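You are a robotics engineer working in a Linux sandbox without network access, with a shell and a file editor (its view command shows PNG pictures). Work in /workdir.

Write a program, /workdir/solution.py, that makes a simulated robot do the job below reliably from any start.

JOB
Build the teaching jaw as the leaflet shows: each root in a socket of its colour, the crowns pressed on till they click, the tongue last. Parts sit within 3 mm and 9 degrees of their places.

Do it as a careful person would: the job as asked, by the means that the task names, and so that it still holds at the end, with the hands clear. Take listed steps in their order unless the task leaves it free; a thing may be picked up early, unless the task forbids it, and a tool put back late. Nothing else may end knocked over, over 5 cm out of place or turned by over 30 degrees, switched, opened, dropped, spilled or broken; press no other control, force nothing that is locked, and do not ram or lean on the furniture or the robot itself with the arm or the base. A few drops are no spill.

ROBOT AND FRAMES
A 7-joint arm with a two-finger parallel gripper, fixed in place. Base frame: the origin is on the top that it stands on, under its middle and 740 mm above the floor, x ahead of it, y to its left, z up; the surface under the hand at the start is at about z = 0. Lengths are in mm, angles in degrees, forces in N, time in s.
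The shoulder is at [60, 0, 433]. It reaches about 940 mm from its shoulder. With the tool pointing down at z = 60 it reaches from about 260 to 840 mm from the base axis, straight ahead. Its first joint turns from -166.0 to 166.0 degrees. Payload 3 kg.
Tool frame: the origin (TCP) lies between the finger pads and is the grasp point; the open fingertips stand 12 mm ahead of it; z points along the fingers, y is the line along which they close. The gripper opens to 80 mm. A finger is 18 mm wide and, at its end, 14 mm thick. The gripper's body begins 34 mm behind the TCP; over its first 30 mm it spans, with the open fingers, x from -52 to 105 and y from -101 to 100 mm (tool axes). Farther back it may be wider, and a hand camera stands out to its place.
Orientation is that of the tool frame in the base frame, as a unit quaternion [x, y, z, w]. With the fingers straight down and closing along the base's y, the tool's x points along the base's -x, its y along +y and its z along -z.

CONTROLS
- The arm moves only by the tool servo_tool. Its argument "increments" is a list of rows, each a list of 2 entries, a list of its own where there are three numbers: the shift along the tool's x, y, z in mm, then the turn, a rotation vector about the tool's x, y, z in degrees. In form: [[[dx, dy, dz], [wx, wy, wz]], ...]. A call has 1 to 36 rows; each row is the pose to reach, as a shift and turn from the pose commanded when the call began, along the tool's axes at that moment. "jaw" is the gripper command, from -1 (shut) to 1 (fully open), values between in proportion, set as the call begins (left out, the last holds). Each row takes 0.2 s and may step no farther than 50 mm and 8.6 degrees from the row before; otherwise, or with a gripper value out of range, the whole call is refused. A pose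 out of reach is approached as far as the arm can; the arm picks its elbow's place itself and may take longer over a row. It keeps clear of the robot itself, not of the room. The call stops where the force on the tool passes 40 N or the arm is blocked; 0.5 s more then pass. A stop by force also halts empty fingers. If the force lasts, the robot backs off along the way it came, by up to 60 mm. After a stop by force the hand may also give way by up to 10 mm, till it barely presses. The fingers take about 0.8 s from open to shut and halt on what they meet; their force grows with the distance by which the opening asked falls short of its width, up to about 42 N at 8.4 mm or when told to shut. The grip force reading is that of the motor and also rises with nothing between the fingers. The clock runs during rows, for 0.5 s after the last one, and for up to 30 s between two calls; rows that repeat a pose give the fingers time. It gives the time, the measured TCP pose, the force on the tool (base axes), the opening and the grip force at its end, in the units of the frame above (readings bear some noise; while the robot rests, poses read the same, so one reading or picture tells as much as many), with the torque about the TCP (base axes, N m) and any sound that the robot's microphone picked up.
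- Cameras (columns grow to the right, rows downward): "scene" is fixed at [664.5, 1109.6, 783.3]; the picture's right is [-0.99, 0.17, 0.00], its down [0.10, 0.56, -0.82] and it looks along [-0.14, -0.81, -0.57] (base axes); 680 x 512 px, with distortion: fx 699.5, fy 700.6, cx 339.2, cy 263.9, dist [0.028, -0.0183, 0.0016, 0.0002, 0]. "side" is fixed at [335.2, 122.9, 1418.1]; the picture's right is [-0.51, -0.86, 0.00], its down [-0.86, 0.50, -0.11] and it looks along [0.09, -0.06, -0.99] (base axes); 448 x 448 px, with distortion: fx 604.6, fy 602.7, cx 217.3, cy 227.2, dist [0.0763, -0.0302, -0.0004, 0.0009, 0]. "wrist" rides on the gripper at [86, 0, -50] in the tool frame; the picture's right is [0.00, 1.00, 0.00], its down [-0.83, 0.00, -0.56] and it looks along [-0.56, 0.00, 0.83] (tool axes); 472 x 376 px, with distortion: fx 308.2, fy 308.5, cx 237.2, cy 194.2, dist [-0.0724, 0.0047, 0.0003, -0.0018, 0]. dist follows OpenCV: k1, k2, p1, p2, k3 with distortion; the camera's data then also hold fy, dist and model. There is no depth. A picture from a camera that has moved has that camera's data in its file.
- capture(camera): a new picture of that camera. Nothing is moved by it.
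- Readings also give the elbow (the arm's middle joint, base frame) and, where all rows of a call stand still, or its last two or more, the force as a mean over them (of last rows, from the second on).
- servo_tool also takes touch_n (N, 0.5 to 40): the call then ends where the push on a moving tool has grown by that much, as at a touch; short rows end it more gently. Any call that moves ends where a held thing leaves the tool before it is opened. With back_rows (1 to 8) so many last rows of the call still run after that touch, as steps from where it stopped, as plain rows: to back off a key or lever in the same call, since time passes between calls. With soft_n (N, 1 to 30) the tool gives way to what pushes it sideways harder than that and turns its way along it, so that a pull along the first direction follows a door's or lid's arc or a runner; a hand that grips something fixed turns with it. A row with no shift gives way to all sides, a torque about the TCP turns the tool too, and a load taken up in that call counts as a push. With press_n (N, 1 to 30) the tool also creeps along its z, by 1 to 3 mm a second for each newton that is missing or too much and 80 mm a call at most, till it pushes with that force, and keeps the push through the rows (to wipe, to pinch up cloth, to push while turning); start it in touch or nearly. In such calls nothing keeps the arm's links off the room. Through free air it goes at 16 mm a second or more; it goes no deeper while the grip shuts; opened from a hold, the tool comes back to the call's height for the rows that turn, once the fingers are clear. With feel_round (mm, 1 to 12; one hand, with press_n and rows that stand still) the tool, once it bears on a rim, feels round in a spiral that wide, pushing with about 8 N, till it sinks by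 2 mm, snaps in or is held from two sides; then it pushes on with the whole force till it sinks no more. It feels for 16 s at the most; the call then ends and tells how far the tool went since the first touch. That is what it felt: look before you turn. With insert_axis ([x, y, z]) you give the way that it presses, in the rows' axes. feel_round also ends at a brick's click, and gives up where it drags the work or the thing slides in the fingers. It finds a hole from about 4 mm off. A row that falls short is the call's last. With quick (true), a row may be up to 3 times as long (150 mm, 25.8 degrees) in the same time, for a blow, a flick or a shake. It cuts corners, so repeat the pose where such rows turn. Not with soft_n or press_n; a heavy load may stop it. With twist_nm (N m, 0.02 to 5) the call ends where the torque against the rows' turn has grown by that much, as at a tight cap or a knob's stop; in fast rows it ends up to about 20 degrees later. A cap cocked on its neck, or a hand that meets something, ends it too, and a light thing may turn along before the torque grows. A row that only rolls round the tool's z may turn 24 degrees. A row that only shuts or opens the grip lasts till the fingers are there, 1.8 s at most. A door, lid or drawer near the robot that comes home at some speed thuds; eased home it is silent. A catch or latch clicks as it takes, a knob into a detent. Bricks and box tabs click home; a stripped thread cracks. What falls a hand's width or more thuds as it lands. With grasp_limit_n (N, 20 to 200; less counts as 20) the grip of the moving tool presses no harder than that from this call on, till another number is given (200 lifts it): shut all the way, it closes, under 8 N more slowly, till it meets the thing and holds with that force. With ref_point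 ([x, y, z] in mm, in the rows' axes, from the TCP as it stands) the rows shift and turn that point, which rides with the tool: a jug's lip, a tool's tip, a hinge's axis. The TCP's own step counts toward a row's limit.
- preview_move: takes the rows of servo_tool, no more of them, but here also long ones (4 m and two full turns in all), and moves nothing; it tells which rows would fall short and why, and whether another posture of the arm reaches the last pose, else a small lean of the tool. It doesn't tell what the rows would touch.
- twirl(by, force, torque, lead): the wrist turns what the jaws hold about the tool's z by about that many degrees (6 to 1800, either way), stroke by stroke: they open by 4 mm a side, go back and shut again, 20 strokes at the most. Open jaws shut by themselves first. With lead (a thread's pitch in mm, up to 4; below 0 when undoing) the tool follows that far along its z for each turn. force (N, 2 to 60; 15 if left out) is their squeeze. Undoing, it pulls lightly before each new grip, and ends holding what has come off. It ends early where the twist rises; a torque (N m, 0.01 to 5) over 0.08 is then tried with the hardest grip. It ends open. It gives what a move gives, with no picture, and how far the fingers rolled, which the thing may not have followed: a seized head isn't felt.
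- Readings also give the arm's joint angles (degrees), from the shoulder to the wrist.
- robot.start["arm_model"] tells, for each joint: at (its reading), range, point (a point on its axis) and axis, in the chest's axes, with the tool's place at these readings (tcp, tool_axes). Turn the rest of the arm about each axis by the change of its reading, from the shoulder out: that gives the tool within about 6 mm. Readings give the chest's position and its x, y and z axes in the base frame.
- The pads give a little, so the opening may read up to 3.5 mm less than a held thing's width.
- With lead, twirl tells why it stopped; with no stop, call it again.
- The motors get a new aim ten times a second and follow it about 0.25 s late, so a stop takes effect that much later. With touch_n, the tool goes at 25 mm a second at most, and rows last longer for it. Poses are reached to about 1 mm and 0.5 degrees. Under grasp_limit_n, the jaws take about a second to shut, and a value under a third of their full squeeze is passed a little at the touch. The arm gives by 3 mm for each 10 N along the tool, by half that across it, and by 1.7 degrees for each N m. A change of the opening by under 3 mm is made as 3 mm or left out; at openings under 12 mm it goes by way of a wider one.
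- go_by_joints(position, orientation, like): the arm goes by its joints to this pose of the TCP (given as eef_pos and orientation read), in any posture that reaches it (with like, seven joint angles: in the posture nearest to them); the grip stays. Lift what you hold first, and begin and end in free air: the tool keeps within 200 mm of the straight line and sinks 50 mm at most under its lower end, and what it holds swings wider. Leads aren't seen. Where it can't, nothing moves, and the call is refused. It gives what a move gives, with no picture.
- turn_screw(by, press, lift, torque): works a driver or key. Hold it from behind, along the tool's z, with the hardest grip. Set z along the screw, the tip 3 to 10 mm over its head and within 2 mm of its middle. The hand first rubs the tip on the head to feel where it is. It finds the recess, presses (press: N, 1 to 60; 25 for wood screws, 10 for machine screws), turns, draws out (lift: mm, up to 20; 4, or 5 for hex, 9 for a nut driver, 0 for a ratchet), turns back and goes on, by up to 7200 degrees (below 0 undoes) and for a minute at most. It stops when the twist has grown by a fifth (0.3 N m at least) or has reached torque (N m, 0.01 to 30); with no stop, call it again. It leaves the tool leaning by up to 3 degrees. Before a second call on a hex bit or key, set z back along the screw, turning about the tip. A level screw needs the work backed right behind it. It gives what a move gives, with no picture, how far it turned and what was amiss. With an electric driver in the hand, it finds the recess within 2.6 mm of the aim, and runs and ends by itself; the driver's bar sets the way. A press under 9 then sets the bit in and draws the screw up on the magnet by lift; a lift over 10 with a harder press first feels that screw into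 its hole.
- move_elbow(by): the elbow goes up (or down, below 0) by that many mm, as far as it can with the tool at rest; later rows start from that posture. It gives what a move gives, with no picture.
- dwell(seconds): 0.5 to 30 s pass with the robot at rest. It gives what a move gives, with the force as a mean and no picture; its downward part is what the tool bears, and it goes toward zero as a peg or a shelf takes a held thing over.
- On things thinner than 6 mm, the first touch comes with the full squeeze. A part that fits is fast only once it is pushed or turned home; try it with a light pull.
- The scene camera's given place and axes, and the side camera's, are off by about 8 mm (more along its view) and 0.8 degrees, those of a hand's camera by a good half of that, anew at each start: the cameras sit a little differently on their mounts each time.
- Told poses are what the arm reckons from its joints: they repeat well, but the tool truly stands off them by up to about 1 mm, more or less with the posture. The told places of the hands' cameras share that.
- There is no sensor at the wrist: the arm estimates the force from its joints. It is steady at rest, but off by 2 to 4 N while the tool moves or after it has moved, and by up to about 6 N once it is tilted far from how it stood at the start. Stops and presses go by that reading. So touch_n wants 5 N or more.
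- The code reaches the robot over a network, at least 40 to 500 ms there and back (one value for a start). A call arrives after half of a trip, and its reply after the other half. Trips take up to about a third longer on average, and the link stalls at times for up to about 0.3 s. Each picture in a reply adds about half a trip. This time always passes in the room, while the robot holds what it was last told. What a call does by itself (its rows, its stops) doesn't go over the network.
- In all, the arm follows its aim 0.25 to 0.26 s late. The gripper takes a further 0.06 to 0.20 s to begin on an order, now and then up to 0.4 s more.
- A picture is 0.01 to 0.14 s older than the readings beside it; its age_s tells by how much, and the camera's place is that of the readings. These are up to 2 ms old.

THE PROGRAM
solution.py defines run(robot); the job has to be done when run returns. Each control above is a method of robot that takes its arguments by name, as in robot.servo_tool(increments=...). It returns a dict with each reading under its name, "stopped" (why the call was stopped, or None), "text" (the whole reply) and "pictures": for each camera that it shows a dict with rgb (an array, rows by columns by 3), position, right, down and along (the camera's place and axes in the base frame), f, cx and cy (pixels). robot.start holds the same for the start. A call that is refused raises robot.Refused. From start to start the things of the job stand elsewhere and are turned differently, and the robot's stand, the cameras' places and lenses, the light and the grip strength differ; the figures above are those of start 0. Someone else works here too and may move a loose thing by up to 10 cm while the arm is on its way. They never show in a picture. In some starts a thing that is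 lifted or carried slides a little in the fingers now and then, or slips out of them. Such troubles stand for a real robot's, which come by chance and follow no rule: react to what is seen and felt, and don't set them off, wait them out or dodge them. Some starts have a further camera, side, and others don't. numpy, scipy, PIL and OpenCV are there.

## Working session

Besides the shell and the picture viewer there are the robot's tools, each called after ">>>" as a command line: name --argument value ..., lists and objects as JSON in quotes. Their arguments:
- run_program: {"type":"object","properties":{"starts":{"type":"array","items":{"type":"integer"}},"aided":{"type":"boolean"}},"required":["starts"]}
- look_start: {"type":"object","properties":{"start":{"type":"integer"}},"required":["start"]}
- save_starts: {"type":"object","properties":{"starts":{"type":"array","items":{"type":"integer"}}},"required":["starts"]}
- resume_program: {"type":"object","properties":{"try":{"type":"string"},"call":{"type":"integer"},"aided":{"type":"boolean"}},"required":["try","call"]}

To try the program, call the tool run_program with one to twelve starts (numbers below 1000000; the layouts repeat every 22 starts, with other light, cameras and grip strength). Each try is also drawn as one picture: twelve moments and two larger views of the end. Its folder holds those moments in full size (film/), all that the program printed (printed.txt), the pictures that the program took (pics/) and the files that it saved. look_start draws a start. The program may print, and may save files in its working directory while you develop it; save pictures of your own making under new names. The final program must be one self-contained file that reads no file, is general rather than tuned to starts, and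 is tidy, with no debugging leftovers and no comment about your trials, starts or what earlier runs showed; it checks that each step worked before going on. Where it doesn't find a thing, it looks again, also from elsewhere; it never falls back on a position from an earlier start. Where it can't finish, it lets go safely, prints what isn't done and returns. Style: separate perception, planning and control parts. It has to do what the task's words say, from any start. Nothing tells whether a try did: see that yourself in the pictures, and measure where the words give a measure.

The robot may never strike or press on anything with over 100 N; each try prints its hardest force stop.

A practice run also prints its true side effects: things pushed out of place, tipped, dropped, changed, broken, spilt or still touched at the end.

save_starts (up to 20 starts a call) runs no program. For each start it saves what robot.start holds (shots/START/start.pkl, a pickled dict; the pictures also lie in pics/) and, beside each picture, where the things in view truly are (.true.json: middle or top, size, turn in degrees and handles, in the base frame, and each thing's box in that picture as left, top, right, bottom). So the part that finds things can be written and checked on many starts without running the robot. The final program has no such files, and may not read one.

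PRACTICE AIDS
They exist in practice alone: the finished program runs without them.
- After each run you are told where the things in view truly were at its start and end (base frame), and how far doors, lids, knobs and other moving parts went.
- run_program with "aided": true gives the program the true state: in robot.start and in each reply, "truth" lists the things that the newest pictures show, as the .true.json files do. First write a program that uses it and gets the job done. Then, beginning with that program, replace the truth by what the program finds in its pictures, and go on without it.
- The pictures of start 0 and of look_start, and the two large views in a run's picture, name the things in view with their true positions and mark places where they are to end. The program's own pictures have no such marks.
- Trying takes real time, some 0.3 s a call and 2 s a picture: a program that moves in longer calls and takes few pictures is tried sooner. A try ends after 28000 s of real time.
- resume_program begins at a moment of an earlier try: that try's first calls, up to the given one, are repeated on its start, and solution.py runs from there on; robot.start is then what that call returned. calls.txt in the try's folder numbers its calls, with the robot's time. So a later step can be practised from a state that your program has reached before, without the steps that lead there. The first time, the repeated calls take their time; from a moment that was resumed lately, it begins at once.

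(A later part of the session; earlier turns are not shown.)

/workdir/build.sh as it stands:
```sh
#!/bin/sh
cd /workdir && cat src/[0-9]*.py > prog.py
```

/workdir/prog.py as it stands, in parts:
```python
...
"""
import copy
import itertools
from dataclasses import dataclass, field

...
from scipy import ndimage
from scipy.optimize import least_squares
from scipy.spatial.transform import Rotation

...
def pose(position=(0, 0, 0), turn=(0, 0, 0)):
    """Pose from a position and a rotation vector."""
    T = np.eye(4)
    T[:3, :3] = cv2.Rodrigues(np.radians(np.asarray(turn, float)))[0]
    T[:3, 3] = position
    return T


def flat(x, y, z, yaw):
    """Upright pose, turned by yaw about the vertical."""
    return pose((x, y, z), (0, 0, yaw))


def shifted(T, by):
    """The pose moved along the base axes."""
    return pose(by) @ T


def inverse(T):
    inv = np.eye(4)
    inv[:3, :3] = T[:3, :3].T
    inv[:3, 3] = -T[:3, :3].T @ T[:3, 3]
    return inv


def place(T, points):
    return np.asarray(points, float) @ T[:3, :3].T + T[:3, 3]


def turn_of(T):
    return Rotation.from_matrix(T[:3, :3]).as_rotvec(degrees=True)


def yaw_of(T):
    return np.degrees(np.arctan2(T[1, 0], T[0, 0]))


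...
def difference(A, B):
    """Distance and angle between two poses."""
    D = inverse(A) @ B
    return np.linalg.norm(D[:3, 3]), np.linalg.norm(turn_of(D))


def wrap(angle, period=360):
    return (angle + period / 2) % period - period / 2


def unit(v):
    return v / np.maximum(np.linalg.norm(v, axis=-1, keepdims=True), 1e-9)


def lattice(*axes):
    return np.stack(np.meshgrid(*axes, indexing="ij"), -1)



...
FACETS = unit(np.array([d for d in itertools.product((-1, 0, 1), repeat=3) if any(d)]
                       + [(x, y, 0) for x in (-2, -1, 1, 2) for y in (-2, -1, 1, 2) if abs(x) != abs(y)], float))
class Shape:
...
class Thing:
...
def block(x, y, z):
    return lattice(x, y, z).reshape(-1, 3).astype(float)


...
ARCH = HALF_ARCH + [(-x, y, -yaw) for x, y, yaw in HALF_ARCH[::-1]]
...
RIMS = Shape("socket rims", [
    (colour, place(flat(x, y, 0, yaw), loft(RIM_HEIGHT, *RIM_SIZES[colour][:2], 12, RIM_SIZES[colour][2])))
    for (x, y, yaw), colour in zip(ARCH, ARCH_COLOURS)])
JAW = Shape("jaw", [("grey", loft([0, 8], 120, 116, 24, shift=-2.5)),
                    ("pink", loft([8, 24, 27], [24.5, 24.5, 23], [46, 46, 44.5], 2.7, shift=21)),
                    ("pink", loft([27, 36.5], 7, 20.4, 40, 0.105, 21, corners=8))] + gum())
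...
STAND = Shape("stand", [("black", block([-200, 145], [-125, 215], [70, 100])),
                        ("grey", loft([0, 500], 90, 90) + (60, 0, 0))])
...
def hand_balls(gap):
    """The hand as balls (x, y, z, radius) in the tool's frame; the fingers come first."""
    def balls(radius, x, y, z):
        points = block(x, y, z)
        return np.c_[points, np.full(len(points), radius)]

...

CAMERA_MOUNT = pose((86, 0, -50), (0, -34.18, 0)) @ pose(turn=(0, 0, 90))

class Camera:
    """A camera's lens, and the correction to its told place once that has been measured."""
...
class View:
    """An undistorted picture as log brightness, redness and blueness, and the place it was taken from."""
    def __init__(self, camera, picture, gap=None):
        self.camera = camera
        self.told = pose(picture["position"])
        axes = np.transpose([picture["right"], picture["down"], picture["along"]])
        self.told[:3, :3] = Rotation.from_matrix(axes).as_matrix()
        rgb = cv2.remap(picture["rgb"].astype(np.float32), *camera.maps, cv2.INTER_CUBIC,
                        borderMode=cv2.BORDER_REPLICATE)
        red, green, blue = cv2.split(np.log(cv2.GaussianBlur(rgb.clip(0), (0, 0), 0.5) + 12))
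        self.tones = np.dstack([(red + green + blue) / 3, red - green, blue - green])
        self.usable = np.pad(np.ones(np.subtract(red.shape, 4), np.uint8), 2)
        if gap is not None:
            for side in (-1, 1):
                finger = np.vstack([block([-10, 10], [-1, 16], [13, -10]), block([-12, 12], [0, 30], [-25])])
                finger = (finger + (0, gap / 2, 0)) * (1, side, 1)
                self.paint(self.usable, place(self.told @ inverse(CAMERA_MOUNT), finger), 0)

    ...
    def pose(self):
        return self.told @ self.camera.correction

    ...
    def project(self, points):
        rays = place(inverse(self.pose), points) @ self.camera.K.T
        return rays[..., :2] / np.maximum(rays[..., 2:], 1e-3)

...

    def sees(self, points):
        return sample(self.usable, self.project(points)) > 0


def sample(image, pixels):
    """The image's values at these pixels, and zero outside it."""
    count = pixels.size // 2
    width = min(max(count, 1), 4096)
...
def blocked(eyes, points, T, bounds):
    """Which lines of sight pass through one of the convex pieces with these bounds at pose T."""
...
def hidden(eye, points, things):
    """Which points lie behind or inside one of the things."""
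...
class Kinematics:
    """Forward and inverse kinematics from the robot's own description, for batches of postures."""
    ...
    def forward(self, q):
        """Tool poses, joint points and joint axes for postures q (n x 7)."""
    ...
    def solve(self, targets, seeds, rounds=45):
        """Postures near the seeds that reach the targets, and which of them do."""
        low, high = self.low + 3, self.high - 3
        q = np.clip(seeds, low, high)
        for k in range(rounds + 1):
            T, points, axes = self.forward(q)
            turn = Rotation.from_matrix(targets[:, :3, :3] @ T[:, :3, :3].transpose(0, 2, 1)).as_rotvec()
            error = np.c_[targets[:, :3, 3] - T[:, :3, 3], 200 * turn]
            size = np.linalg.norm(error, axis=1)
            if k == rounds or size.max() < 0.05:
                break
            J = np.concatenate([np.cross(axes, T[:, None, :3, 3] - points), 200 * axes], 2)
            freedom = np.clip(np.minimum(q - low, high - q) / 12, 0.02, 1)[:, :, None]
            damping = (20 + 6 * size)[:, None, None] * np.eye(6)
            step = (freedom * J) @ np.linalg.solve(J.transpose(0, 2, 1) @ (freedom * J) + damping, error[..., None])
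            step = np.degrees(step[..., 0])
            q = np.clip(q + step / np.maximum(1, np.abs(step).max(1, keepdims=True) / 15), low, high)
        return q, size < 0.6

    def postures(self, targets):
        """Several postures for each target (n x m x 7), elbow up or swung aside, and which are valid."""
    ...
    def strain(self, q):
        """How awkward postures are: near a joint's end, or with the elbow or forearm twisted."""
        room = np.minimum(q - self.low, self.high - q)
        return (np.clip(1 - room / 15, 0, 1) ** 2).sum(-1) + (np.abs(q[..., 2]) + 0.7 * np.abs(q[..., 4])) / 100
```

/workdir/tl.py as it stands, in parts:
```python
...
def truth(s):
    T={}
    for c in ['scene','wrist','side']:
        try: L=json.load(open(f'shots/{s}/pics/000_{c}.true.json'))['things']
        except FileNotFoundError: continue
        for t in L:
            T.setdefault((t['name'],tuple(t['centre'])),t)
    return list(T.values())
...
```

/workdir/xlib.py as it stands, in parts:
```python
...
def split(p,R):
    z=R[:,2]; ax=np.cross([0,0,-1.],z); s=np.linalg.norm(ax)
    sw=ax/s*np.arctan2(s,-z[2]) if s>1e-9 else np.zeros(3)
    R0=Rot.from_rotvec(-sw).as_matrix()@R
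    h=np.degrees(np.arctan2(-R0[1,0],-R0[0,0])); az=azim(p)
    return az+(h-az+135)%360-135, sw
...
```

```bash
cd /workdir; cat > src/21_fit.py <<'EOF'

# ======================================================================================
# Perception: fitting a shape's outline to the edges in several views
# ======================================================================================

UPRIGHT = (30, 30, 0.01, 0.01, 0.01, 60)
FREE = (30, 30, 30, 60, 60, 60)


def outline(view, thing, others, step):
    """Visible points of the thing's outline, their outward normals in the picture and their pieces' numbers."""
    shape = thing.shape
    bodies = np.split(place(thing.pose, shape.corners), np.cumsum([len(piece) for piece in shape.pieces])[:-1])
    points, normals, numbers, hulls = [], [], [], []
    for number, corners in enumerate(bodies):
        pixels = view.project(corners).clip(-3000, 3000)
        hull = cv2.convexHull(pixels.astype(np.float32), returnPoints=False)[:, 0]
        after = np.append(hull[1:], hull[0])
        sides = pixels[after] - pixels[hull]
        lengths = np.hypot(*sides.T) + 1e-9
        outward = sides[:, ::-1] * (1, -1) / lengths[:, None]
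        ends = np.cumsum(lengths)
        along = np.arange(step / 2, ends[-1], step)
        side = np.searchsorted(ends, along)
        share = ((ends[side] - along) / lengths[side])[:, None]
        points.append(share * corners[hull[side]] + (1 - share) * corners[after[side]])
        normals.append(outward[side])
        numbers.append(np.full(len(side), number))
        hulls.append((outward, (outward * pixels[hull]).sum(1)))
    points, normals, numbers = np.vstack(points), np.vstack(normals), np.concatenate(numbers)
    shown = view.sees(points)
    points, normals, numbers = points[shown], normals[shown], numbers[shown]
    beside = view.project(points) + 0.7 * normals
    colours = np.array(shape.colours)
    covered = np.zeros(len(points), bool)
    for number, (outward, offsets) in enumerate(hulls):
        inside = ((beside @ outward.T - offsets).max(1) < 0.3) & (numbers != number) & ~covered
        unlike = inside & (colours[numbers] != colours[number])
        if unlike.any():
            inside[unlike] = blocked(view.eye, points[unlike], thing.pose, shape.bounds[number:number + 1])
        covered |= inside
    covered[~covered] = hidden(view.eye, points[~covered], others)
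    return points[~covered], normals[~covered], numbers[~covered]


def edges(view, pixels, normals, colours, spread):
    """For each outline point: how far out the likeliest edge lies (pixels), and how clear it is (0 to 1)."""
    reach = int(2 * max(2, 2.5 * spread)) + 5
    offsets = np.arange(-reach, reach + 1) / 2
    profiles = sample(view.tones, pixels[:, None] + offsets[:, None] * normals[:, None])
    slopes = ndimage.gaussian_filter1d(profiles, 1.3, axis=1, order=1, mode="nearest")
    slope = np.linalg.norm(slopes * (2, 3.5, 3.5), axis=2)
    clear = slope / (slope + 0.1)
    rating = clear ** 2 * np.exp(-(offsets / spread) ** 2 / 4.5)
    rating[:, 1:-1] *= (slope[:, 1:-1] >= slope[:, :-2]) & (slope[:, 1:-1] > slope[:, 2:])
    rating = rating[:, 3:-3]
    for colour in set(colours):
        rows = colours == colour
        like = likeness(profiles[rows] - view.balance, colour)
        rating[rows] *= (0.25 + like[:, :-6]) * (1.25 - like[:, 6:])
    rows, best = np.arange(len(pixels)), rating.argmax(1) + 3
    before, at, after = (slope[rows, best + k] for k in (-1, 0, 1))
    fine = np.clip((before - after) / (2 * (before - 2 * at + after) - 1e-9), -0.5, 0.5)
    return offsets[best] + fine / 2, clear[rows, best] * (rating.max(1) > 0)


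@dataclass
class Fit:
    thing: Thing
    support: float = 0.0
    paint: float = 0.0
    count: int = 0

    @property
    def score(self):
        return self.support * self.paint


def fit(thing, views, spreads, slack=UPRIGHT, others=(), axes=np.eye(3), calibrate=False):
    """Moves the thing till its outline lies on the edges in the views.

    The spreads say, round by round, how many mm off it may still be. The slack says how freely it shifts along and
    turns about the axes. Every view may be off by a little, as the arm's readings are; with calibrate, the place of
    the camera on its mount is found as well.
    """
    thing = Thing(thing.shape, thing.pose)
    views = [view for view in views if view.faces(thing)]
    if not views:
        return Fit(thing)
    mount = np.array([6, 6, 6, 1, 1, 1]) * (1 if calibrate else 1e-4)
    give = np.concatenate([slack, mount, np.full(3 * len(views), 0.35)])
    state = np.zeros(len(give))
    for spread in spreads:
        rows, misses, weights, tolerances, paints = [], [], [], [], []
        for k, view in enumerate(views):
            columns = slice(12 + 3 * k, 15 + 3 * k)
            eye, turned, f = view.eye, view.pose[:3, :3], view.camera.K[0, 0]
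            scale = f / np.linalg.norm(thing.middle - eye)
            seen = Thing(thing.shape, shifted(thing.pose, state[columns]))
            points, normals, numbers = outline(view, seen, others, max(2.0, thing.shape.radius * scale / 25))
            if len(points) < 6:
                continue
            pixels, colours = view.project(points), np.array(thing.shape.colours)[numbers]
            miss, clear = edges(view, pixels, normals, colours, max(0.8, spread * scale))
            local = (points - eye) @ turned
            pull = np.c_[normals, -(normals * local[:, :2]).sum(1) / local[:, 2]] * f / local[:, 2:]
            row = np.zeros((len(points), len(give)))
            row[:, columns] = pull @ turned.T
            row[:, :3] = row[:, columns] @ axes
            row[:, 3:6] = np.radians(np.cross(points - thing.middle, row[:, columns])) @ axes
            row[:, 6:12] = -np.c_[pull, np.radians(np.cross(local, pull))]
            rows.append(row), misses.append(miss), weights.append(clear)
            tolerances.append(np.full(len(miss), max(0.8, spread * scale)))
            inner = sample(view.tones, pixels - normals * max(1.6, 1.2 * scale)) - view.balance
            paints += [(colour, likeness(inner[colours == colour], colour)) for colour in set(colours)]
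        if not rows:
            return Fit(thing)
        J, miss, clear, tolerance = np.vstack(rows), *map(np.concatenate, (misses, weights, tolerances))
        step = np.zeros(len(give))
        for _ in range(4):
            weighted = J.T * (clear ** 2 / (1 + ((miss - J @ step) / (0.6 * tolerance)) ** 2) / tolerance)
            step = np.linalg.solve(weighted @ J + np.diag(give ** -2), weighted @ miss - state / give ** 2)
        state += step
        about = pose(thing.middle)
        thing.pose = about @ pose(axes @ step[:3], axes @ step[3:6]) @ inverse(about) @ thing.pose
        if calibrate:
            views[0].camera.correction = views[0].camera.correction @ pose(step[6:9], step[9:12])
    support = np.mean(clear * np.exp(-((miss - J @ step) / (0.8 * tolerance)) ** 2))
    by_colour = [np.concatenate([like for its, like in paints if its == colour]) for colour in dict(paints)]
    paint = np.mean([(like.sum() + 1) / (len(like) + 2) for like in by_colour])
    fit.debug = state, miss - J @ step
    return Fit(thing, support, paint, len(miss))

EOF
python3 - <<'EOF'
s=open('/workdir/src/20_view.py').read()
s=s.replace('''    def sees(self, points):
        return sample(self.usable, self.project(points)) > 0
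''','''    def sees(self, points):
        return sample(self.usable, self.project(points)) > 0

    def faces(self, thing):
        corners = thing.shape.corners
        return self.sees(place(thing.pose, corners[::len(corners) // 24 + 1])).mean() > 0.3
''')
s=s.replace('''        self.usable = np.pad(''','''        self.balance = np.zeros(3, np.float32)
        self.usable = np.pad(''')
s+='''
def likeness(tones, colour):
    return np.full(tones.shape[:-1], 0.5)
'''
open('/workdir/src/20_view.py','w').write(s)
EOF
./build.sh; cat > t_fit.py <<'EOF'
from prog import *
import pickle,time
np.set_printoptions(suppress=True,precision=2,linewidth=150)
for f,P,he in (('009_start16',flat(290.4,289.5,0,-90),[2.71,-2.39,-1.7,.06,.21,.37]),('006_start0',flat(425.8,57.7,0,-134.5),[4.04,4.56,-5.1,.34,-.16,.58])):
  S=[s for s in pickle.load(open(f'runs/{f}/shots.pkl','rb')) if s['name'] in('jaw','peg')]
  for mode in ('told','tcp','tcp+quat'):
    cam=Camera(S[0]['pic']); cam.correction=pose(he[:3],he[3:]); V=[View(cam,s['pic'],80) for s in S]
    for v,s in zip(V,S):
        if mode=='tcp': v.told[:3,3]=s['pos']+(v.told@inverse(CAMERA_MOUNT))[:3,:3]@CAMERA_MOUNT[:3,3]
        if mode=='tcp+quat':
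            T=pose(s['pos']); T[:3,:3]=s['R']; v.told=T@CAMERA_MOUNT
    t=time.time(); r=fit(Thing(RIMS,P),V,[.6,.6,.5,.5],calibrate=True); st,m=fit.debug
    print(f,mode,r.thing.pose[:2,3],round(yaw_of(r.thing.pose),2),round(r.support,3),r.count,'nudge',st[12:].reshape(-1,3).std(0),'res',np.median(abs(m)).round(3),cam.correction[:3,3],turn_of(cam.correction),round(time.time()-t,2))
EOF
OMP_NUM_THREADS=1 python3 t_fit.py
```

```text
009_start16 told [290.37 289.5 ] -89.8 0.413 3036 nudge [0.09 0.1  0.11] res 0.431 [ 2.56 -2.33 -1.65] [0.08 0.24 0.29] 0.14
009_start16 tcp [290.91 289.78] -89.67 0.413 3035 nudge [0.15 0.2  0.13] res 0.432 [ 2.28 -2.5  -1.86] [0.06 0.34 0.19] 0.13
009_start16 tcp+quat [290.83 289.76] -89.94 0.408 3036 nudge [0.19 0.22 0.14] res 0.454 [ 2.92 -2.61 -1.85] [0.01 0.17 0.41] 0.13
006_start0 told [425.76  57.67] -134.49 0.518 2540 nudge [0.11 0.12 0.14] res 0.261 [ 3.86  4.78 -4.98] [ 0.4  -0.11  0.47] 0.11
006_start0 tcp [424.97  57.94] -134.53 0.517 2540 nudge [0.12 0.18 0.11] res 0.269 [ 3.95  4.77 -5.03] [ 0.39 -0.13  0.51] 0.11
006_start0 tcp+quat [424.72  58.12] -134.73 0.517 2540 nudge [0.16 0.21 0.08] res 0.272 [ 4.44  4.51 -5.02] [ 0.31 -0.24  0.69] 0.11
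```

```bash
cd /workdir; cat > src/31_plan.py <<'EOF'

# ======================================================================================
# Planning: room, routes and viewpoints
# ======================================================================================

def downward(position, heading, lean=0.0):
    """Tool pose with the fingers down; the camera looks along the heading, and a lean tips the fingers that way."""
    return flat(*position, heading) @ pose(turn=(0, 180 - lean, 0))


def aimed(target, heading, pitch, distance):
    """Tool pose whose camera looks at the target from that distance, by pitch off the vertical."""
    return downward(target, heading, pitch - CAMERA_PITCH) @ pose(
        -CAMERA_MOUNT[:3, 3] - distance * CAMERA_MOUNT[:3, 2])


def carried(tools, balls):
    """The balls of the hand in the base frame, for each tool pose."""
    centres = balls[:, :3] @ tools[:, :3, :3].transpose(0, 2, 1) + tools[:, None, :3, 3]
    return np.dstack([centres, np.tile(balls[:, 3], (len(tools), 1))])


def room(balls, things, far=30):
    """Each ball's clearance from the table and the things; beyond far it isn't told."""
    centres, radii = balls[..., :3], balls[..., 3]
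    gaps = np.minimum(centres[..., 2], radii + far)
    for thing in things:
        local = place(inverse(thing.pose), centres)
        near = (np.abs(local - thing.shape.middle) - thing.shape.half).max(-1) < gaps
        if near.any():
            along = local[near] @ FACETS.T
            gaps[near] = np.min([gaps[near]] + [(along - bounds).max(1) for bounds in thing.shape.bounds], 0)
    return gaps - radii


class Planner:
    def __init__(self, kinematics):
        self.kinematics = kinematics

    def links(self, q):
        """The forearm and wrist as balls, for each posture."""
        _, points, axes = self.kinematics.forward(q)
        elbow, wrist = points[:, 3], points[:, 5]
        centres = [elbow + share * (wrist - elbow) for share in (0, 0.3, 0.55, 0.8)]
        centres += [wrist + side * axes[:, 5] for side in (-60, 0, 60)]
        return np.dstack([np.stack(centres, 1), np.tile([80, 70, 70, 75, 62, 62, 62], (len(elbow), 1))])

    def reach(self, tools, things, near):
        """For each tool pose, its best posture and that posture's cost, infinite where there is none."""
        q, valid = self.kinematics.postures(tools)
        valid[valid] = room(self.links(q[valid]), things).min(1, initial=99) > 8
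        cost = np.where(valid, self.kinematics.strain(q) + np.abs(q - near).max(2) / 250, np.inf)
        return q[np.arange(len(q)), cost.argmin(1)], cost.min(1)

    def routes(self, start, goal, hand, things):
        """Yields lists of postures through which the arm can swing from start to goal, the simplest first."""
        def clearance(q):
            tools = self.kinematics.forward(q)[0]
            return room(np.hstack([carried(tools, hand), self.links(q)]), things).min(1), tools[:, :3, 3]

        @functools.cache
        def free(a, b):
            turn = np.abs(stops[b] - stops[a]).max()
            share = np.linspace(0, 1, int(turn / 2) + 6)[:, None]
            gaps, path = clearance(stops[a] + share * (stops[b] - stops[a]))
            stray = np.linalg.norm(path - path[0] - share * (path[-1] - path[0]), axis=1).max()
            sink = min(path[0, 2], path[-1, 2]) - path[:, 2].min()
            gone, left = (np.linalg.norm(path - end, axis=1) for end in path[[0, -1]])
            needed = np.minimum(gaps[0] - 1 + 0.15 * gone, gaps[-1] - 1 + 0.15 * left).clip(max=TRANSIT_ROOM)
            return (gaps >= needed).all() and stray < 180 and sink < 40

        stops = [start, goal]
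        if free(0, 1):
            yield [goal]
        stops += list(self.waypoints(start, goal))
        vias = 2 + np.flatnonzero(clearance(np.array(stops[2:]))[0] > TRANSIT_ROOM)
        for count in (1, 2):
            chains = [(0, *chain, 1) for chain in itertools.permutations(vias, count)]
            chains.sort(key=lambda chain: np.abs(np.diff([stops[k] for k in chain], axis=0)).sum())
            for chain in chains:
                if all(free(*leg) for leg in zip(chain, chain[1:])):
                    yield [stops[k] for k in chain[1:]]

    def waypoints(self, start, goal):
        """Postures above the start, the goal and the way between them, and tall postures facing either."""
        seeds = np.repeat(start + np.array([[0], [0.5], [1]]) * (goal - start), 3, 0)
        tools = self.kinematics.forward(seeds)[0]
        outward = tools[:, :2, 3] - self.kinematics.shoulder[:2]
        rise = np.tile([50, 120, 220], 3)
        radius = np.linalg.norm(outward, axis=1)
        tools[:, :2, 3] += unit(outward) * np.clip(radius.clip(380, 700) - radius, -rise / 2, rise / 2)[:, None]
        tools[:, 2, 3] += rise
        q, valid = self.kinematics.solve(tools, seeds)
        facing = np.degrees(np.arctan2(outward[:, 1], outward[:, 0]))
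        tall = [(facing[k], -8, 0, 138, 0, 50, seeds[k, 6]) for k in (0, 3, 6)]
        return np.vstack([q[valid], tall])

    def viewpoints(self, tools, spots, count, views, things, occluders, camera, start):
        """Yields (tool, posture) for the candidates that add the most new sight of the spots, best first."""
        def sight(cameras):
            rays = (spots - cameras[:, None, :3, 3])
            local = rays @ cameras[:, :3, :3]
            pixels = (local @ camera.K.T)[..., :2] / local[..., 2:].clip(1)
            framed = ((pixels > 25) & (pixels < (camera.size[0] - 25, FINGER_ROW))).all(2) & (local[..., 2] > 1)
            for k in np.flatnonzero(framed.any(1)):
                framed[k, framed[k]] = ~hidden(cameras[k, :3, 3], spots[framed[k]], occluders)
            return unit(rays), framed * np.minimum(1, sharp / np.linalg.norm(rays, axis=2)) ** 1.5

        tools = tools[room(carried(tools, hand_balls(80)), things).min(1) > TRANSIT_ROOM]
        if not len(tools):
            return
        q, cost = self.reach(tools, things, start)
        tools, q = tools[np.isfinite(cost)], q[np.isfinite(cost)]
        if not len(tools):
            return
        sharp = 1.2 * (tools @ CAMERA_MOUNT)[:, 2, 3].min()
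        directions, worth = sight(np.array([*(tools @ CAMERA_MOUNT), *(view.pose for view in views)]))
        chosen = list(range(len(tools), len(worth)))
        for _ in range(count):
            alike = np.exp((np.einsum("csk,psk->cps", directions[:len(tools)], directions[chosen]) - 1) / 0.25)
            gain = (worth[:len(tools)] / (0.5 + ((0.15 + alike) * worth[chosen]).sum(1)) ** 2).sum(1)
            gain /= 1 + 0.5 * self.kinematics.strain(q) + np.abs(q - start).max(1) / 400
            gain[[k for k in chosen if k < len(tools)]] = 0
            if gain.max() <= 0:
                return
            chosen.append(gain.argmax())
            start = q[chosen[-1]]
            yield tools[chosen[-1]], start

EOF
cat > src/40_arm.py <<'EOF'

# ======================================================================================
# Control
# ======================================================================================

class Setback(Exception):
    """A step didn't go as planned."""


class Arm:
    def __init__(self, robot):
        self.robot = robot
        self.cameras = {name: Camera(picture) for name, picture in robot.start["pictures"].items()}
        self.read(robot.start)

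    def read(self, reply, target=None):
        """Takes in the readings. Rows count from the commanded pose, which lies between target and reading."""
        self.pose = pose(reply["eef_pos"])
        self.pose[:3, :3] = Rotation.from_quat(reply["orientation"]).as_matrix()
        self.joints, self.gap = np.array(reply["joint angles"]), reply["finger_gap"]
        self.reply = reply
        self.commanded = self.pose
        if target is not None and not reply["stopped"] and np.all(np.less(difference(self.pose, target), (2, 1))):
            self.commanded = between(self.pose, target, 0.6)

    def swing(self, target, posture):
        self.read(self.robot.go_by_joints(position=target[:3, 3].tolist(), like=np.asarray(posture).tolist(),
                                          orientation=Rotation.from_matrix(target[:3, :3]).as_quat().tolist()), target)

    def rows(self, target, speed, hold=1):
        distance, angle = difference(self.commanded, target)
        count = int(min(35 - hold, max(distance / (0.2 * speed), angle / 6)) + 1)
        steps = [inverse(self.commanded) @ between(self.commanded, target, min(1, k / count))
                 for k in range(1, count + hold + 1)]
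        return [[step[:3, 3].tolist(), turn_of(step).tolist()] for step in steps]

    def move(self, target, speed=120, hold=1, **options):
        """Goes along a straight line and tells whether it got there."""
        self.read(self.robot.servo_tool(increments=self.rows(target, speed, hold), **options), target)
        return difference(self.pose, target)[0] < 3

    def look(self, name="wrist"):
        picture = self.robot.capture(camera=name)["pictures"][name]
        return View(self.cameras[name], picture, *((self.pose, self.gap) if name == "wrist" else ()))

EOF
python3 - <<'EOF'
s=open('/workdir/src/00_head.py').read()
s=s.replace('import copy\n','import functools\n').replace('dataclass, field','dataclass').replace('from scipy.optimize import least_squares\n','')
s=s.replace('''def wrap(''','''def between(A, B, share):
    D = inverse(A) @ B
    return A @ pose(share * D[:3, 3], share * turn_of(D))


def wrap(''')
open('/workdir/src/00_head.py','w').write(s)
s=open('/workdir/src/31_plan.py').read()
s=s.replace('''def downward(''','''TRANSIT_ROOM = 18


def downward(''',1)
open('/workdir/src/31_plan.py','w').write(s)
s=open('/workdir/src/30_kin.py').read()
s=s.replace('self.low + 3, self.high - 3','self.low + 2, self.high - 2')
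open('/workdir/src/30_kin.py','w').write(s)
s=open('/workdir/src/20_view.py').read()
a=s.index('CAMERA_MOUNT ='); b=s.index('    @property\n    def eye')
s=s[:a]+'''CAMERA_PITCH = 34.18
CAMERA_MOUNT = pose((86, 0, -50), (0, -CAMERA_PITCH, 0)) @ pose(turn=(0, 0, 90))
FINGER_ROW = 265


class Camera:
    """A camera's lens, and what has been measured of how its told place is off."""

    def __init__(self, picture):
        self.K = np.array([[picture["f"], 0, picture["cx"]], [0, picture.get("fy", picture["f"]), picture["cy"]],
                           [0, 0, 1.0]])
        self.size = picture["rgb"].shape[1::-1]
        distortion = np.array(picture.get("dist", np.zeros(5)), float)
        self.maps = cv2.initUndistortRectifyMap(self.K, distortion, None, self.K, self.size, cv2.CV_32FC1)
        self.correction = np.eye(4)
        self.offsets = []


class View:
    """An undistorted picture as log brightness, redness and blueness, and the place it was taken from."""

    def __init__(self, camera, picture, tool=None, gap=None):
        self.camera, self.gap = camera, gap
        self.told = pose(picture["position"])
        axes = np.transpose([picture["right"], picture["down"], picture["along"]])
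        self.told[:3, :3] = Rotation.from_matrix(axes).as_matrix()
        if tool is not None:
            camera.offsets.append(tool[:3, 3] - self.tool[:3, 3])
            self.told = shifted(self.told, np.mean(camera.offsets[-30:], 0))
        rgb = cv2.remap(picture["rgb"].astype(np.float32), *camera.maps, cv2.INTER_CUBIC,
                        borderMode=cv2.BORDER_REPLICATE)
        red, green, blue = cv2.split(np.log(cv2.GaussianBlur(rgb.clip(0), (0, 0), 0.5) + 12))
        self.tones = np.dstack([(red + green + blue) / 3, red - green, blue - green])
        self.balance = np.zeros(3, np.float32)
        self.settle()

    def settle(self):
        """Takes up the camera's correction, and masks the fingers."""
        self.pose = self.told @ self.camera.correction
        self.usable = np.pad(np.ones(np.subtract(self.tones.shape[:2], 4), np.uint8), 2)
        if self.gap is not None:
            finger = np.vstack([block([-10, 10], [-1, 16], [13, -10]), block([-12, 12], [0, 30], [-25])])
            for side in (-1, 1):
                self.paint(self.usable, place(self.tool, (finger + (0, self.gap / 2, 0)) * (1, side, 1)), 0)

    @property
    def tool(self):
        return self.told @ inverse(CAMERA_MOUNT)

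'''+s[b:]
open('/workdir/src/20_view.py','w').write(s)
s=open('/workdir/src/21_fit.py').read()
s=s.replace('''            views[0].camera.correction = views[0].camera.correction @ pose(step[6:9], step[9:12])
''','''            views[0].camera.correction = views[0].camera.correction @ pose(step[6:9], step[9:12])
            for view in views:
                view.settle()
''')
open('/workdir/src/21_fit.py','w').write(s)
EOF
cat > src/22_find.py <<'EOF'

# ======================================================================================
# Perception: finding things
# ======================================================================================

def best_overlay(evidence, ground, wanted, unwanted, yaws):
    """Slides and turns a template of wanted and unwanted points over a map; gives the best score and pose."""
    cell = ground[1, 0, 0] - ground[0, 0, 0]
    reach = int(np.linalg.norm(np.vstack([wanted, unwanted])[:, :2], axis=1).max() / cell) + 1
    best = (-np.inf, None)
    for yaw in yaws:
        kernel = np.zeros((2 * reach + 1,) * 2, np.float32)
        for points, sign in ((wanted, 1), (unwanted, -1)):
            cells = np.round(place(flat(0, 0, 0, yaw), points)[:, :2] / cell).astype(int) + reach
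            np.add.at(kernel, tuple(cells.T), sign / len(points))
        scores = cv2.filter2D(evidence.astype(np.float32), -1, kernel, borderType=cv2.BORDER_CONSTANT)
        at = np.unravel_index(scores.argmax(), scores.shape)
        if scores[at] > best[0]:
            best = (scores[at], flat(*ground[at][:2], 0, yaw))
    return best


def level(height, cell):
    """A level grid over all that the arm reaches."""
    return lattice(np.arange(-300, 1150, cell), np.arange(-900, 1000, cell), [height])[:, :, 0].astype(float)


def spot_jaw(views):
    """Roughly where the jaw stands, from its pink arch, or None."""
    ground = level(30, 6)
    pink = seen = 0
    for view in views:
        tones = sample(view.tones, view.project(ground))
        shown = view.sees(ground)
        pink = pink + shown * ((tones[..., 1] > 0.35) & (tones[..., 2] > -0.15) & (tones[..., 2] < tones[..., 1] / 2))
        seen = seen + shown
    arch = [flat(x, y, 0, yaw) for x, y, yaw in ARCH]
    wanted = [place(spot, block([-7, 7], [-15, 15], [0])) for spot in arch] + [block([-12, 12], [-9, 11, 31, 51], [0])]
    unwanted = [place(spot, block([-7, 7], [-45], [0])) for spot in arch] + [block([-46, 46], [15, 35, 55, 75], [0]),
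                                                                           block([-90, -30, 30, 90], [105], [0])]
    score, found = best_overlay(pink / np.maximum(seen, 1), ground, np.vstack(wanted), np.vstack(unwanted),
                                range(0, 360, 4))
    spot_jaw.score = score
    return Thing(JAW, found) if score > 0.3 else None

EOF
./build.sh; cat > t_jaw.py <<'EOF'
from prog import *
import tl,time
for s in range(22):
    st=tl.start(s); j=[t for t in tl.truth(s) if t['name']=='teaching jaw'][0]; out=[]
    for k in ('scene','side'):
        p=st['pictures'][k]; t=time.time(); r=spot_jaw([View(Camera(p),p)])
        out.append((k,round(float(spot_jaw.score),2),None if r is None else ((r.pose[:2,3]-j['centre'][:2]).round().tolist(),round(wrap(yaw_of(r.pose)-j['yaw'])))))
    print(s,out,round(time.time()-t,2))
EOF
OMP_NUM_THREADS=1 python3 t_jaw.py
```

```text
0 [('scene', 0.77, ([2.0, 36.0], -6)), ('side', 0.15, None)] 0.5
1 [('scene', 0.75, ([9.0, 31.0], -1)), ('side', 0.71, ([15.0, -5.0], -1))] 0.5
2 [('scene', 0.67, ([-13.0, 26.0], -13)), ('side', 0.69, ([-1.0, 8.0], -1))] 0.5
3 [('scene', 0.64, ([3.0, -1.0], 0)), ('side', 0.44, ([15.0, -7.0], -8))] 0.5
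4 [('scene', 0.65, ([4.0, -22.0], -8)), ('side', 0.28, None)] 0.49
5 [('scene', 0.69, ([3.0, 6.0], 0)), ('side', 0.72, ([3.0, -6.0], 0))] 0.48
6 [('scene', 0.61, ([22.0, 12.0], 7)), ('side', 0.64, ([4.0, 0.0], 3))] 0.47
7 [('scene', 0.82, ([36.0, 42.0], -1)), ('side', 0.6, ([6.0, 0.0], -5))] 0.47
8 [('scene', 0.77, ([8.0, 22.0], 2)), ('side', 0.64, ([2.0, -8.0], -2))] 0.49
9 [('scene', 0.8, ([-6.0, 12.0], -5)), ('side', 0.54, ([-6.0, -6.0], 3))] 0.48
10 [('scene', 0.66, ([1.0, -4.0], 0)), ('side', 0.62, ([19.0, -22.0], 4))] 0.48
11 [('scene', 0.7, ([33.0, 44.0], 5)), ('side', 0.71, ([9.0, -10.0], 1))] 0.48
12 [('scene', 0.68, ([7.0, 12.0], 3)), ('side', 0.49, ([-5.0, 0.0], -5))] 0.48
13 [('scene', 0.69, ([14.0, -1.0], 0)), ('side', 0.65, ([8.0, -7.0], 0))] 0.47
14 [('scene', 0.76, ([17.0, 8.0], -1)), ('side', 0.61, ([-1.0, 8.0], -1))] 0.48
15 [('scene', 0.68, ([0.0, -6.0], -16)), ('side', 0.64, ([12.0, 6.0], 0))] 0.48
16 [('scene', 0.64, ([23.0, -8.0], -2)), ('side', 0.14, None)] 0.47
17 [('scene', 0.75, ([2.0, -22.0], -5)), ('side', 0.68, ([8.0, -16.0], -1))] 0.48
18 [('scene', 0.7, ([16.0, 8.0], -1)), ('side', 0.75, ([4.0, -4.0], -1))] 0.48
19 [('scene', 0.7, ([12.0, 4.0], -17)), ('side', 0.65, ([-6.0, -14.0], 3))] 0.49
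20 [('scene', 0.78, ([8.0, 3.0], 1)), ('side', 0.71, ([8.0, -3.0], 1))] 0.49
21 [('scene', 0.65, ([-5.0, 13.0], -3)), ('side', 0.62, ([-5.0, -17.0], -3))] 0.49
```

```bash
cd /workdir; cat > src/50_job.py <<'EOF'

# ======================================================================================
# The job
# ======================================================================================

UNSEEN = Shape("unseen things", [(None, block([170, 1300], [-1000, 1100], [0, 270])),
                                 (None, block([-300, 1300], [240, 1100], [0, 270])),
                                 (None, block([-300, 1300], [-1000, -150], [0, 270]))])


class Job:
    def __init__(self, robot):
        self.arm = Arm(robot)
        self.planner = Planner(Kinematics(robot.start))
        self.things = [Thing(STAND, np.eye(4)), Thing(UNSEEN, np.eye(4))]
        self.views = []

    def travel(self, tool, posture):
        arm = self.arm
        for _ in range(3):
            start = arm.joints
            for route in itertools.islice(self.planner.routes(start, posture, hand_balls(arm.gap), self.things), 6):
                try:
                    for stop in route[:-1]:
                        arm.swing(self.planner.kinematics.forward(stop)[0][0], stop)
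                    arm.swing(tool, posture)
                    return True
                except arm.robot.Refused as e:
                    print("refused", e, start.round(), np.round(route))
                    if arm.joints is not start:
                        break
            else:
                return False
        return False

    def survey(self, centre):
        spots = place(centre, block(np.arange(-500, 501, 50), np.arange(-320, 331, 50), [20]))
        spots = spots[(np.linalg.norm(spots[:, :2], axis=1) < 1000) & ~hidden(np.array([0, 0, 9e3]), spots, self.things[:1])]
        places = place(centre, block(np.arange(-520, 521, 130), np.arange(-390, 391, 130), [305]))
        tools = np.array([downward(at, heading) for at in places for heading in range(0, 360, 45)])
        stops = list(self.planner.viewpoints(tools, spots, 18, self.views, self.things, self.things[:1],
                                             self.arm.cameras["wrist"], self.arm.joints))
        while stops:
            tool, posture = stops.pop(np.argmin([np.abs(q - self.arm.joints).max() for _, q in stops]))
            if self.travel(tool, posture):
                self.views.append(self.arm.look())
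                print(tool[:3, 3].round(), posture.round(), self.arm.reply["clock"])


def run(robot):
    job = Job(robot)
    picture = robot.start["pictures"]["scene"]
    jaw = spot_jaw([View(job.arm.cameras["scene"], picture)])
    job.arm.move(shifted(job.arm.pose, (0, 0, max(0, 310 - job.arm.pose[2, 3]))))
    job.survey(jaw.pose)
EOF
cat > dbg_tail.py <<'EOF'


# ---- development only
import pickle, time, traceback
_run, _LOG = run, []
class _Spy:
    def __init__(s, r): s._r = r; s.start = r.start; s.Refused = r.Refused; s.last = r.start
    def __getattr__(s, n):
        f = getattr(s._r, n)
        def g(**k):
            o = f(**k)
            if n == 'capture':
                p = dict(o['pictures'][k['camera']]); p['rgb'] = cv2.imencode('.png', p['rgb'])[1]
                _LOG.append(dict(call=n, name=k['camera'], pic=p, truth=o.get('truth'), eef_pos=s.last['eef_pos'], orientation=s.last['orientation'], gap=s.last['finger_gap'], joints=s.last['joint angles'], clock=s.last['clock']))
            elif n != 'preview_move': s.last = o
            return o
        return g
def run(robot):
    try: _run(_Spy(robot))
    except Exception: print(traceback.format_exc()); raise
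    finally:
        pickle.dump(dict(log=_LOG, start={k: v for k, v in robot.start.items()}), open('log.pkl', 'wb')); print('cpu', time.process_time())
EOF
cat > build.sh <<'EOF'
#!/bin/sh
# prog.py = clean program; solution.py = prog + recording tail (dev) unless called with "final"
cd /workdir && cat src/[0-9]*.py > prog.py
if [ "$1" = final ]; then cp prog.py solution.py; else cat prog.py dbg_tail.py > solution.py; fi
EOF
./build.sh; cat > fake.py <<'EOF'
from prog import *
import tl
class Fake:
    class Refused(Exception): pass
    def __init__(s,n):
        s.start=tl.start(n); s.K=Kinematics(s.start); s.o=dict(s.start); s.n=0
    def go_by_joints(s,position,orientation,like):
        s.n+=1; s.o=dict(s.o,eef_pos=position,orientation=orientation); s.o['joint angles']=like; return s.o
    def servo_tool(s,increments,**k):
        T=pose(s.o['eef_pos']); T[:3,:3]=Rotation.from_quat(s.o['orientation']).as_matrix(); T=T@pose(*increments[-1])
        q,ok=s.K.solve(T[None],np.array([s.o['joint angles']],float))
        s.o=dict(s.o,eef_pos=T[:3,3],orientation=Rotation.from_matrix(T[:3,:3]).as_quat()); s.o['joint angles']=q[0]; return s.o
    def capture(s,camera): return dict(pictures=s.start['pictures'])
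if __name__=='__main__':
    import time
    t=time.time(); f=Fake(0); run(f); print(f.n,time.time()-t)
EOF
OMP_NUM_THREADS=1 python3 fake.py
```

```text
[426.  96. 305.] [ 15. -17.  -0. 158.  -0.  39.  15.] 0.0
[625. 263. 305.] [ 25.  21.  -0. 110.   0.  50. -20.] 0.0
[510.  -4. 305.] [ -0.  -5.  -0. 146.  -0.  40. -45.] 0.0
[ 310. -171.  305.] [ -6. -38. -35. 170. -29.  46. -59.] 0.0
[ 111. -338.  305.] [ -81.  -24.   -0.  165.   -0.   40. -126.] 0.0
[ 294. -354.  305.] [ -56.   -9.   -0.  150.   -0.   39. -146.] 0.0
[ 494. -187.  305.] [ -23.   -2.   -0.  141.   -0.   40. -203.] 0.0
[426.  96. 305.] [  15.  -17.   -0.  158.   -0.   39. -165.] 0.0
[175. 395. 305.] [  74.  -11.   -0.  153.   -0.   39. -196.] 0.0
[641. 446. 305.] [  38.   40.   -0.   78.    0.   62. -187.] 0.0
[ 776. -119.  305.] [  -9.   39.   -0.   80.    0.   61. -144.] 0.0
[792.  64. 305.] [   5.   41.   -0.   77.    0.   62. -130.] 0.0
[410. -87. 305.] [-14. -21.  -0. 161.  -0.  39.  76.] 0.0
[458. 462. 305.] [ 49.  19.  -0. 113.   0.  48.  94.] 0.0
[374. 562. 305.] [ 61.  24.  -0. 105.   0.  51. 106.] 0.0
[709. 164. 305.] [ 14.  28.  -0.  98.   0.  54. 104.] 0.0
[808. 247. 305.] [ 18.  56.  -0.  50.   0.  74. 108.] 0.0
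[259. 295. 305.] [ 56. -21.  -0. 162.  -0.  39. 101.] 0.0
19 1.2818706035614014
```

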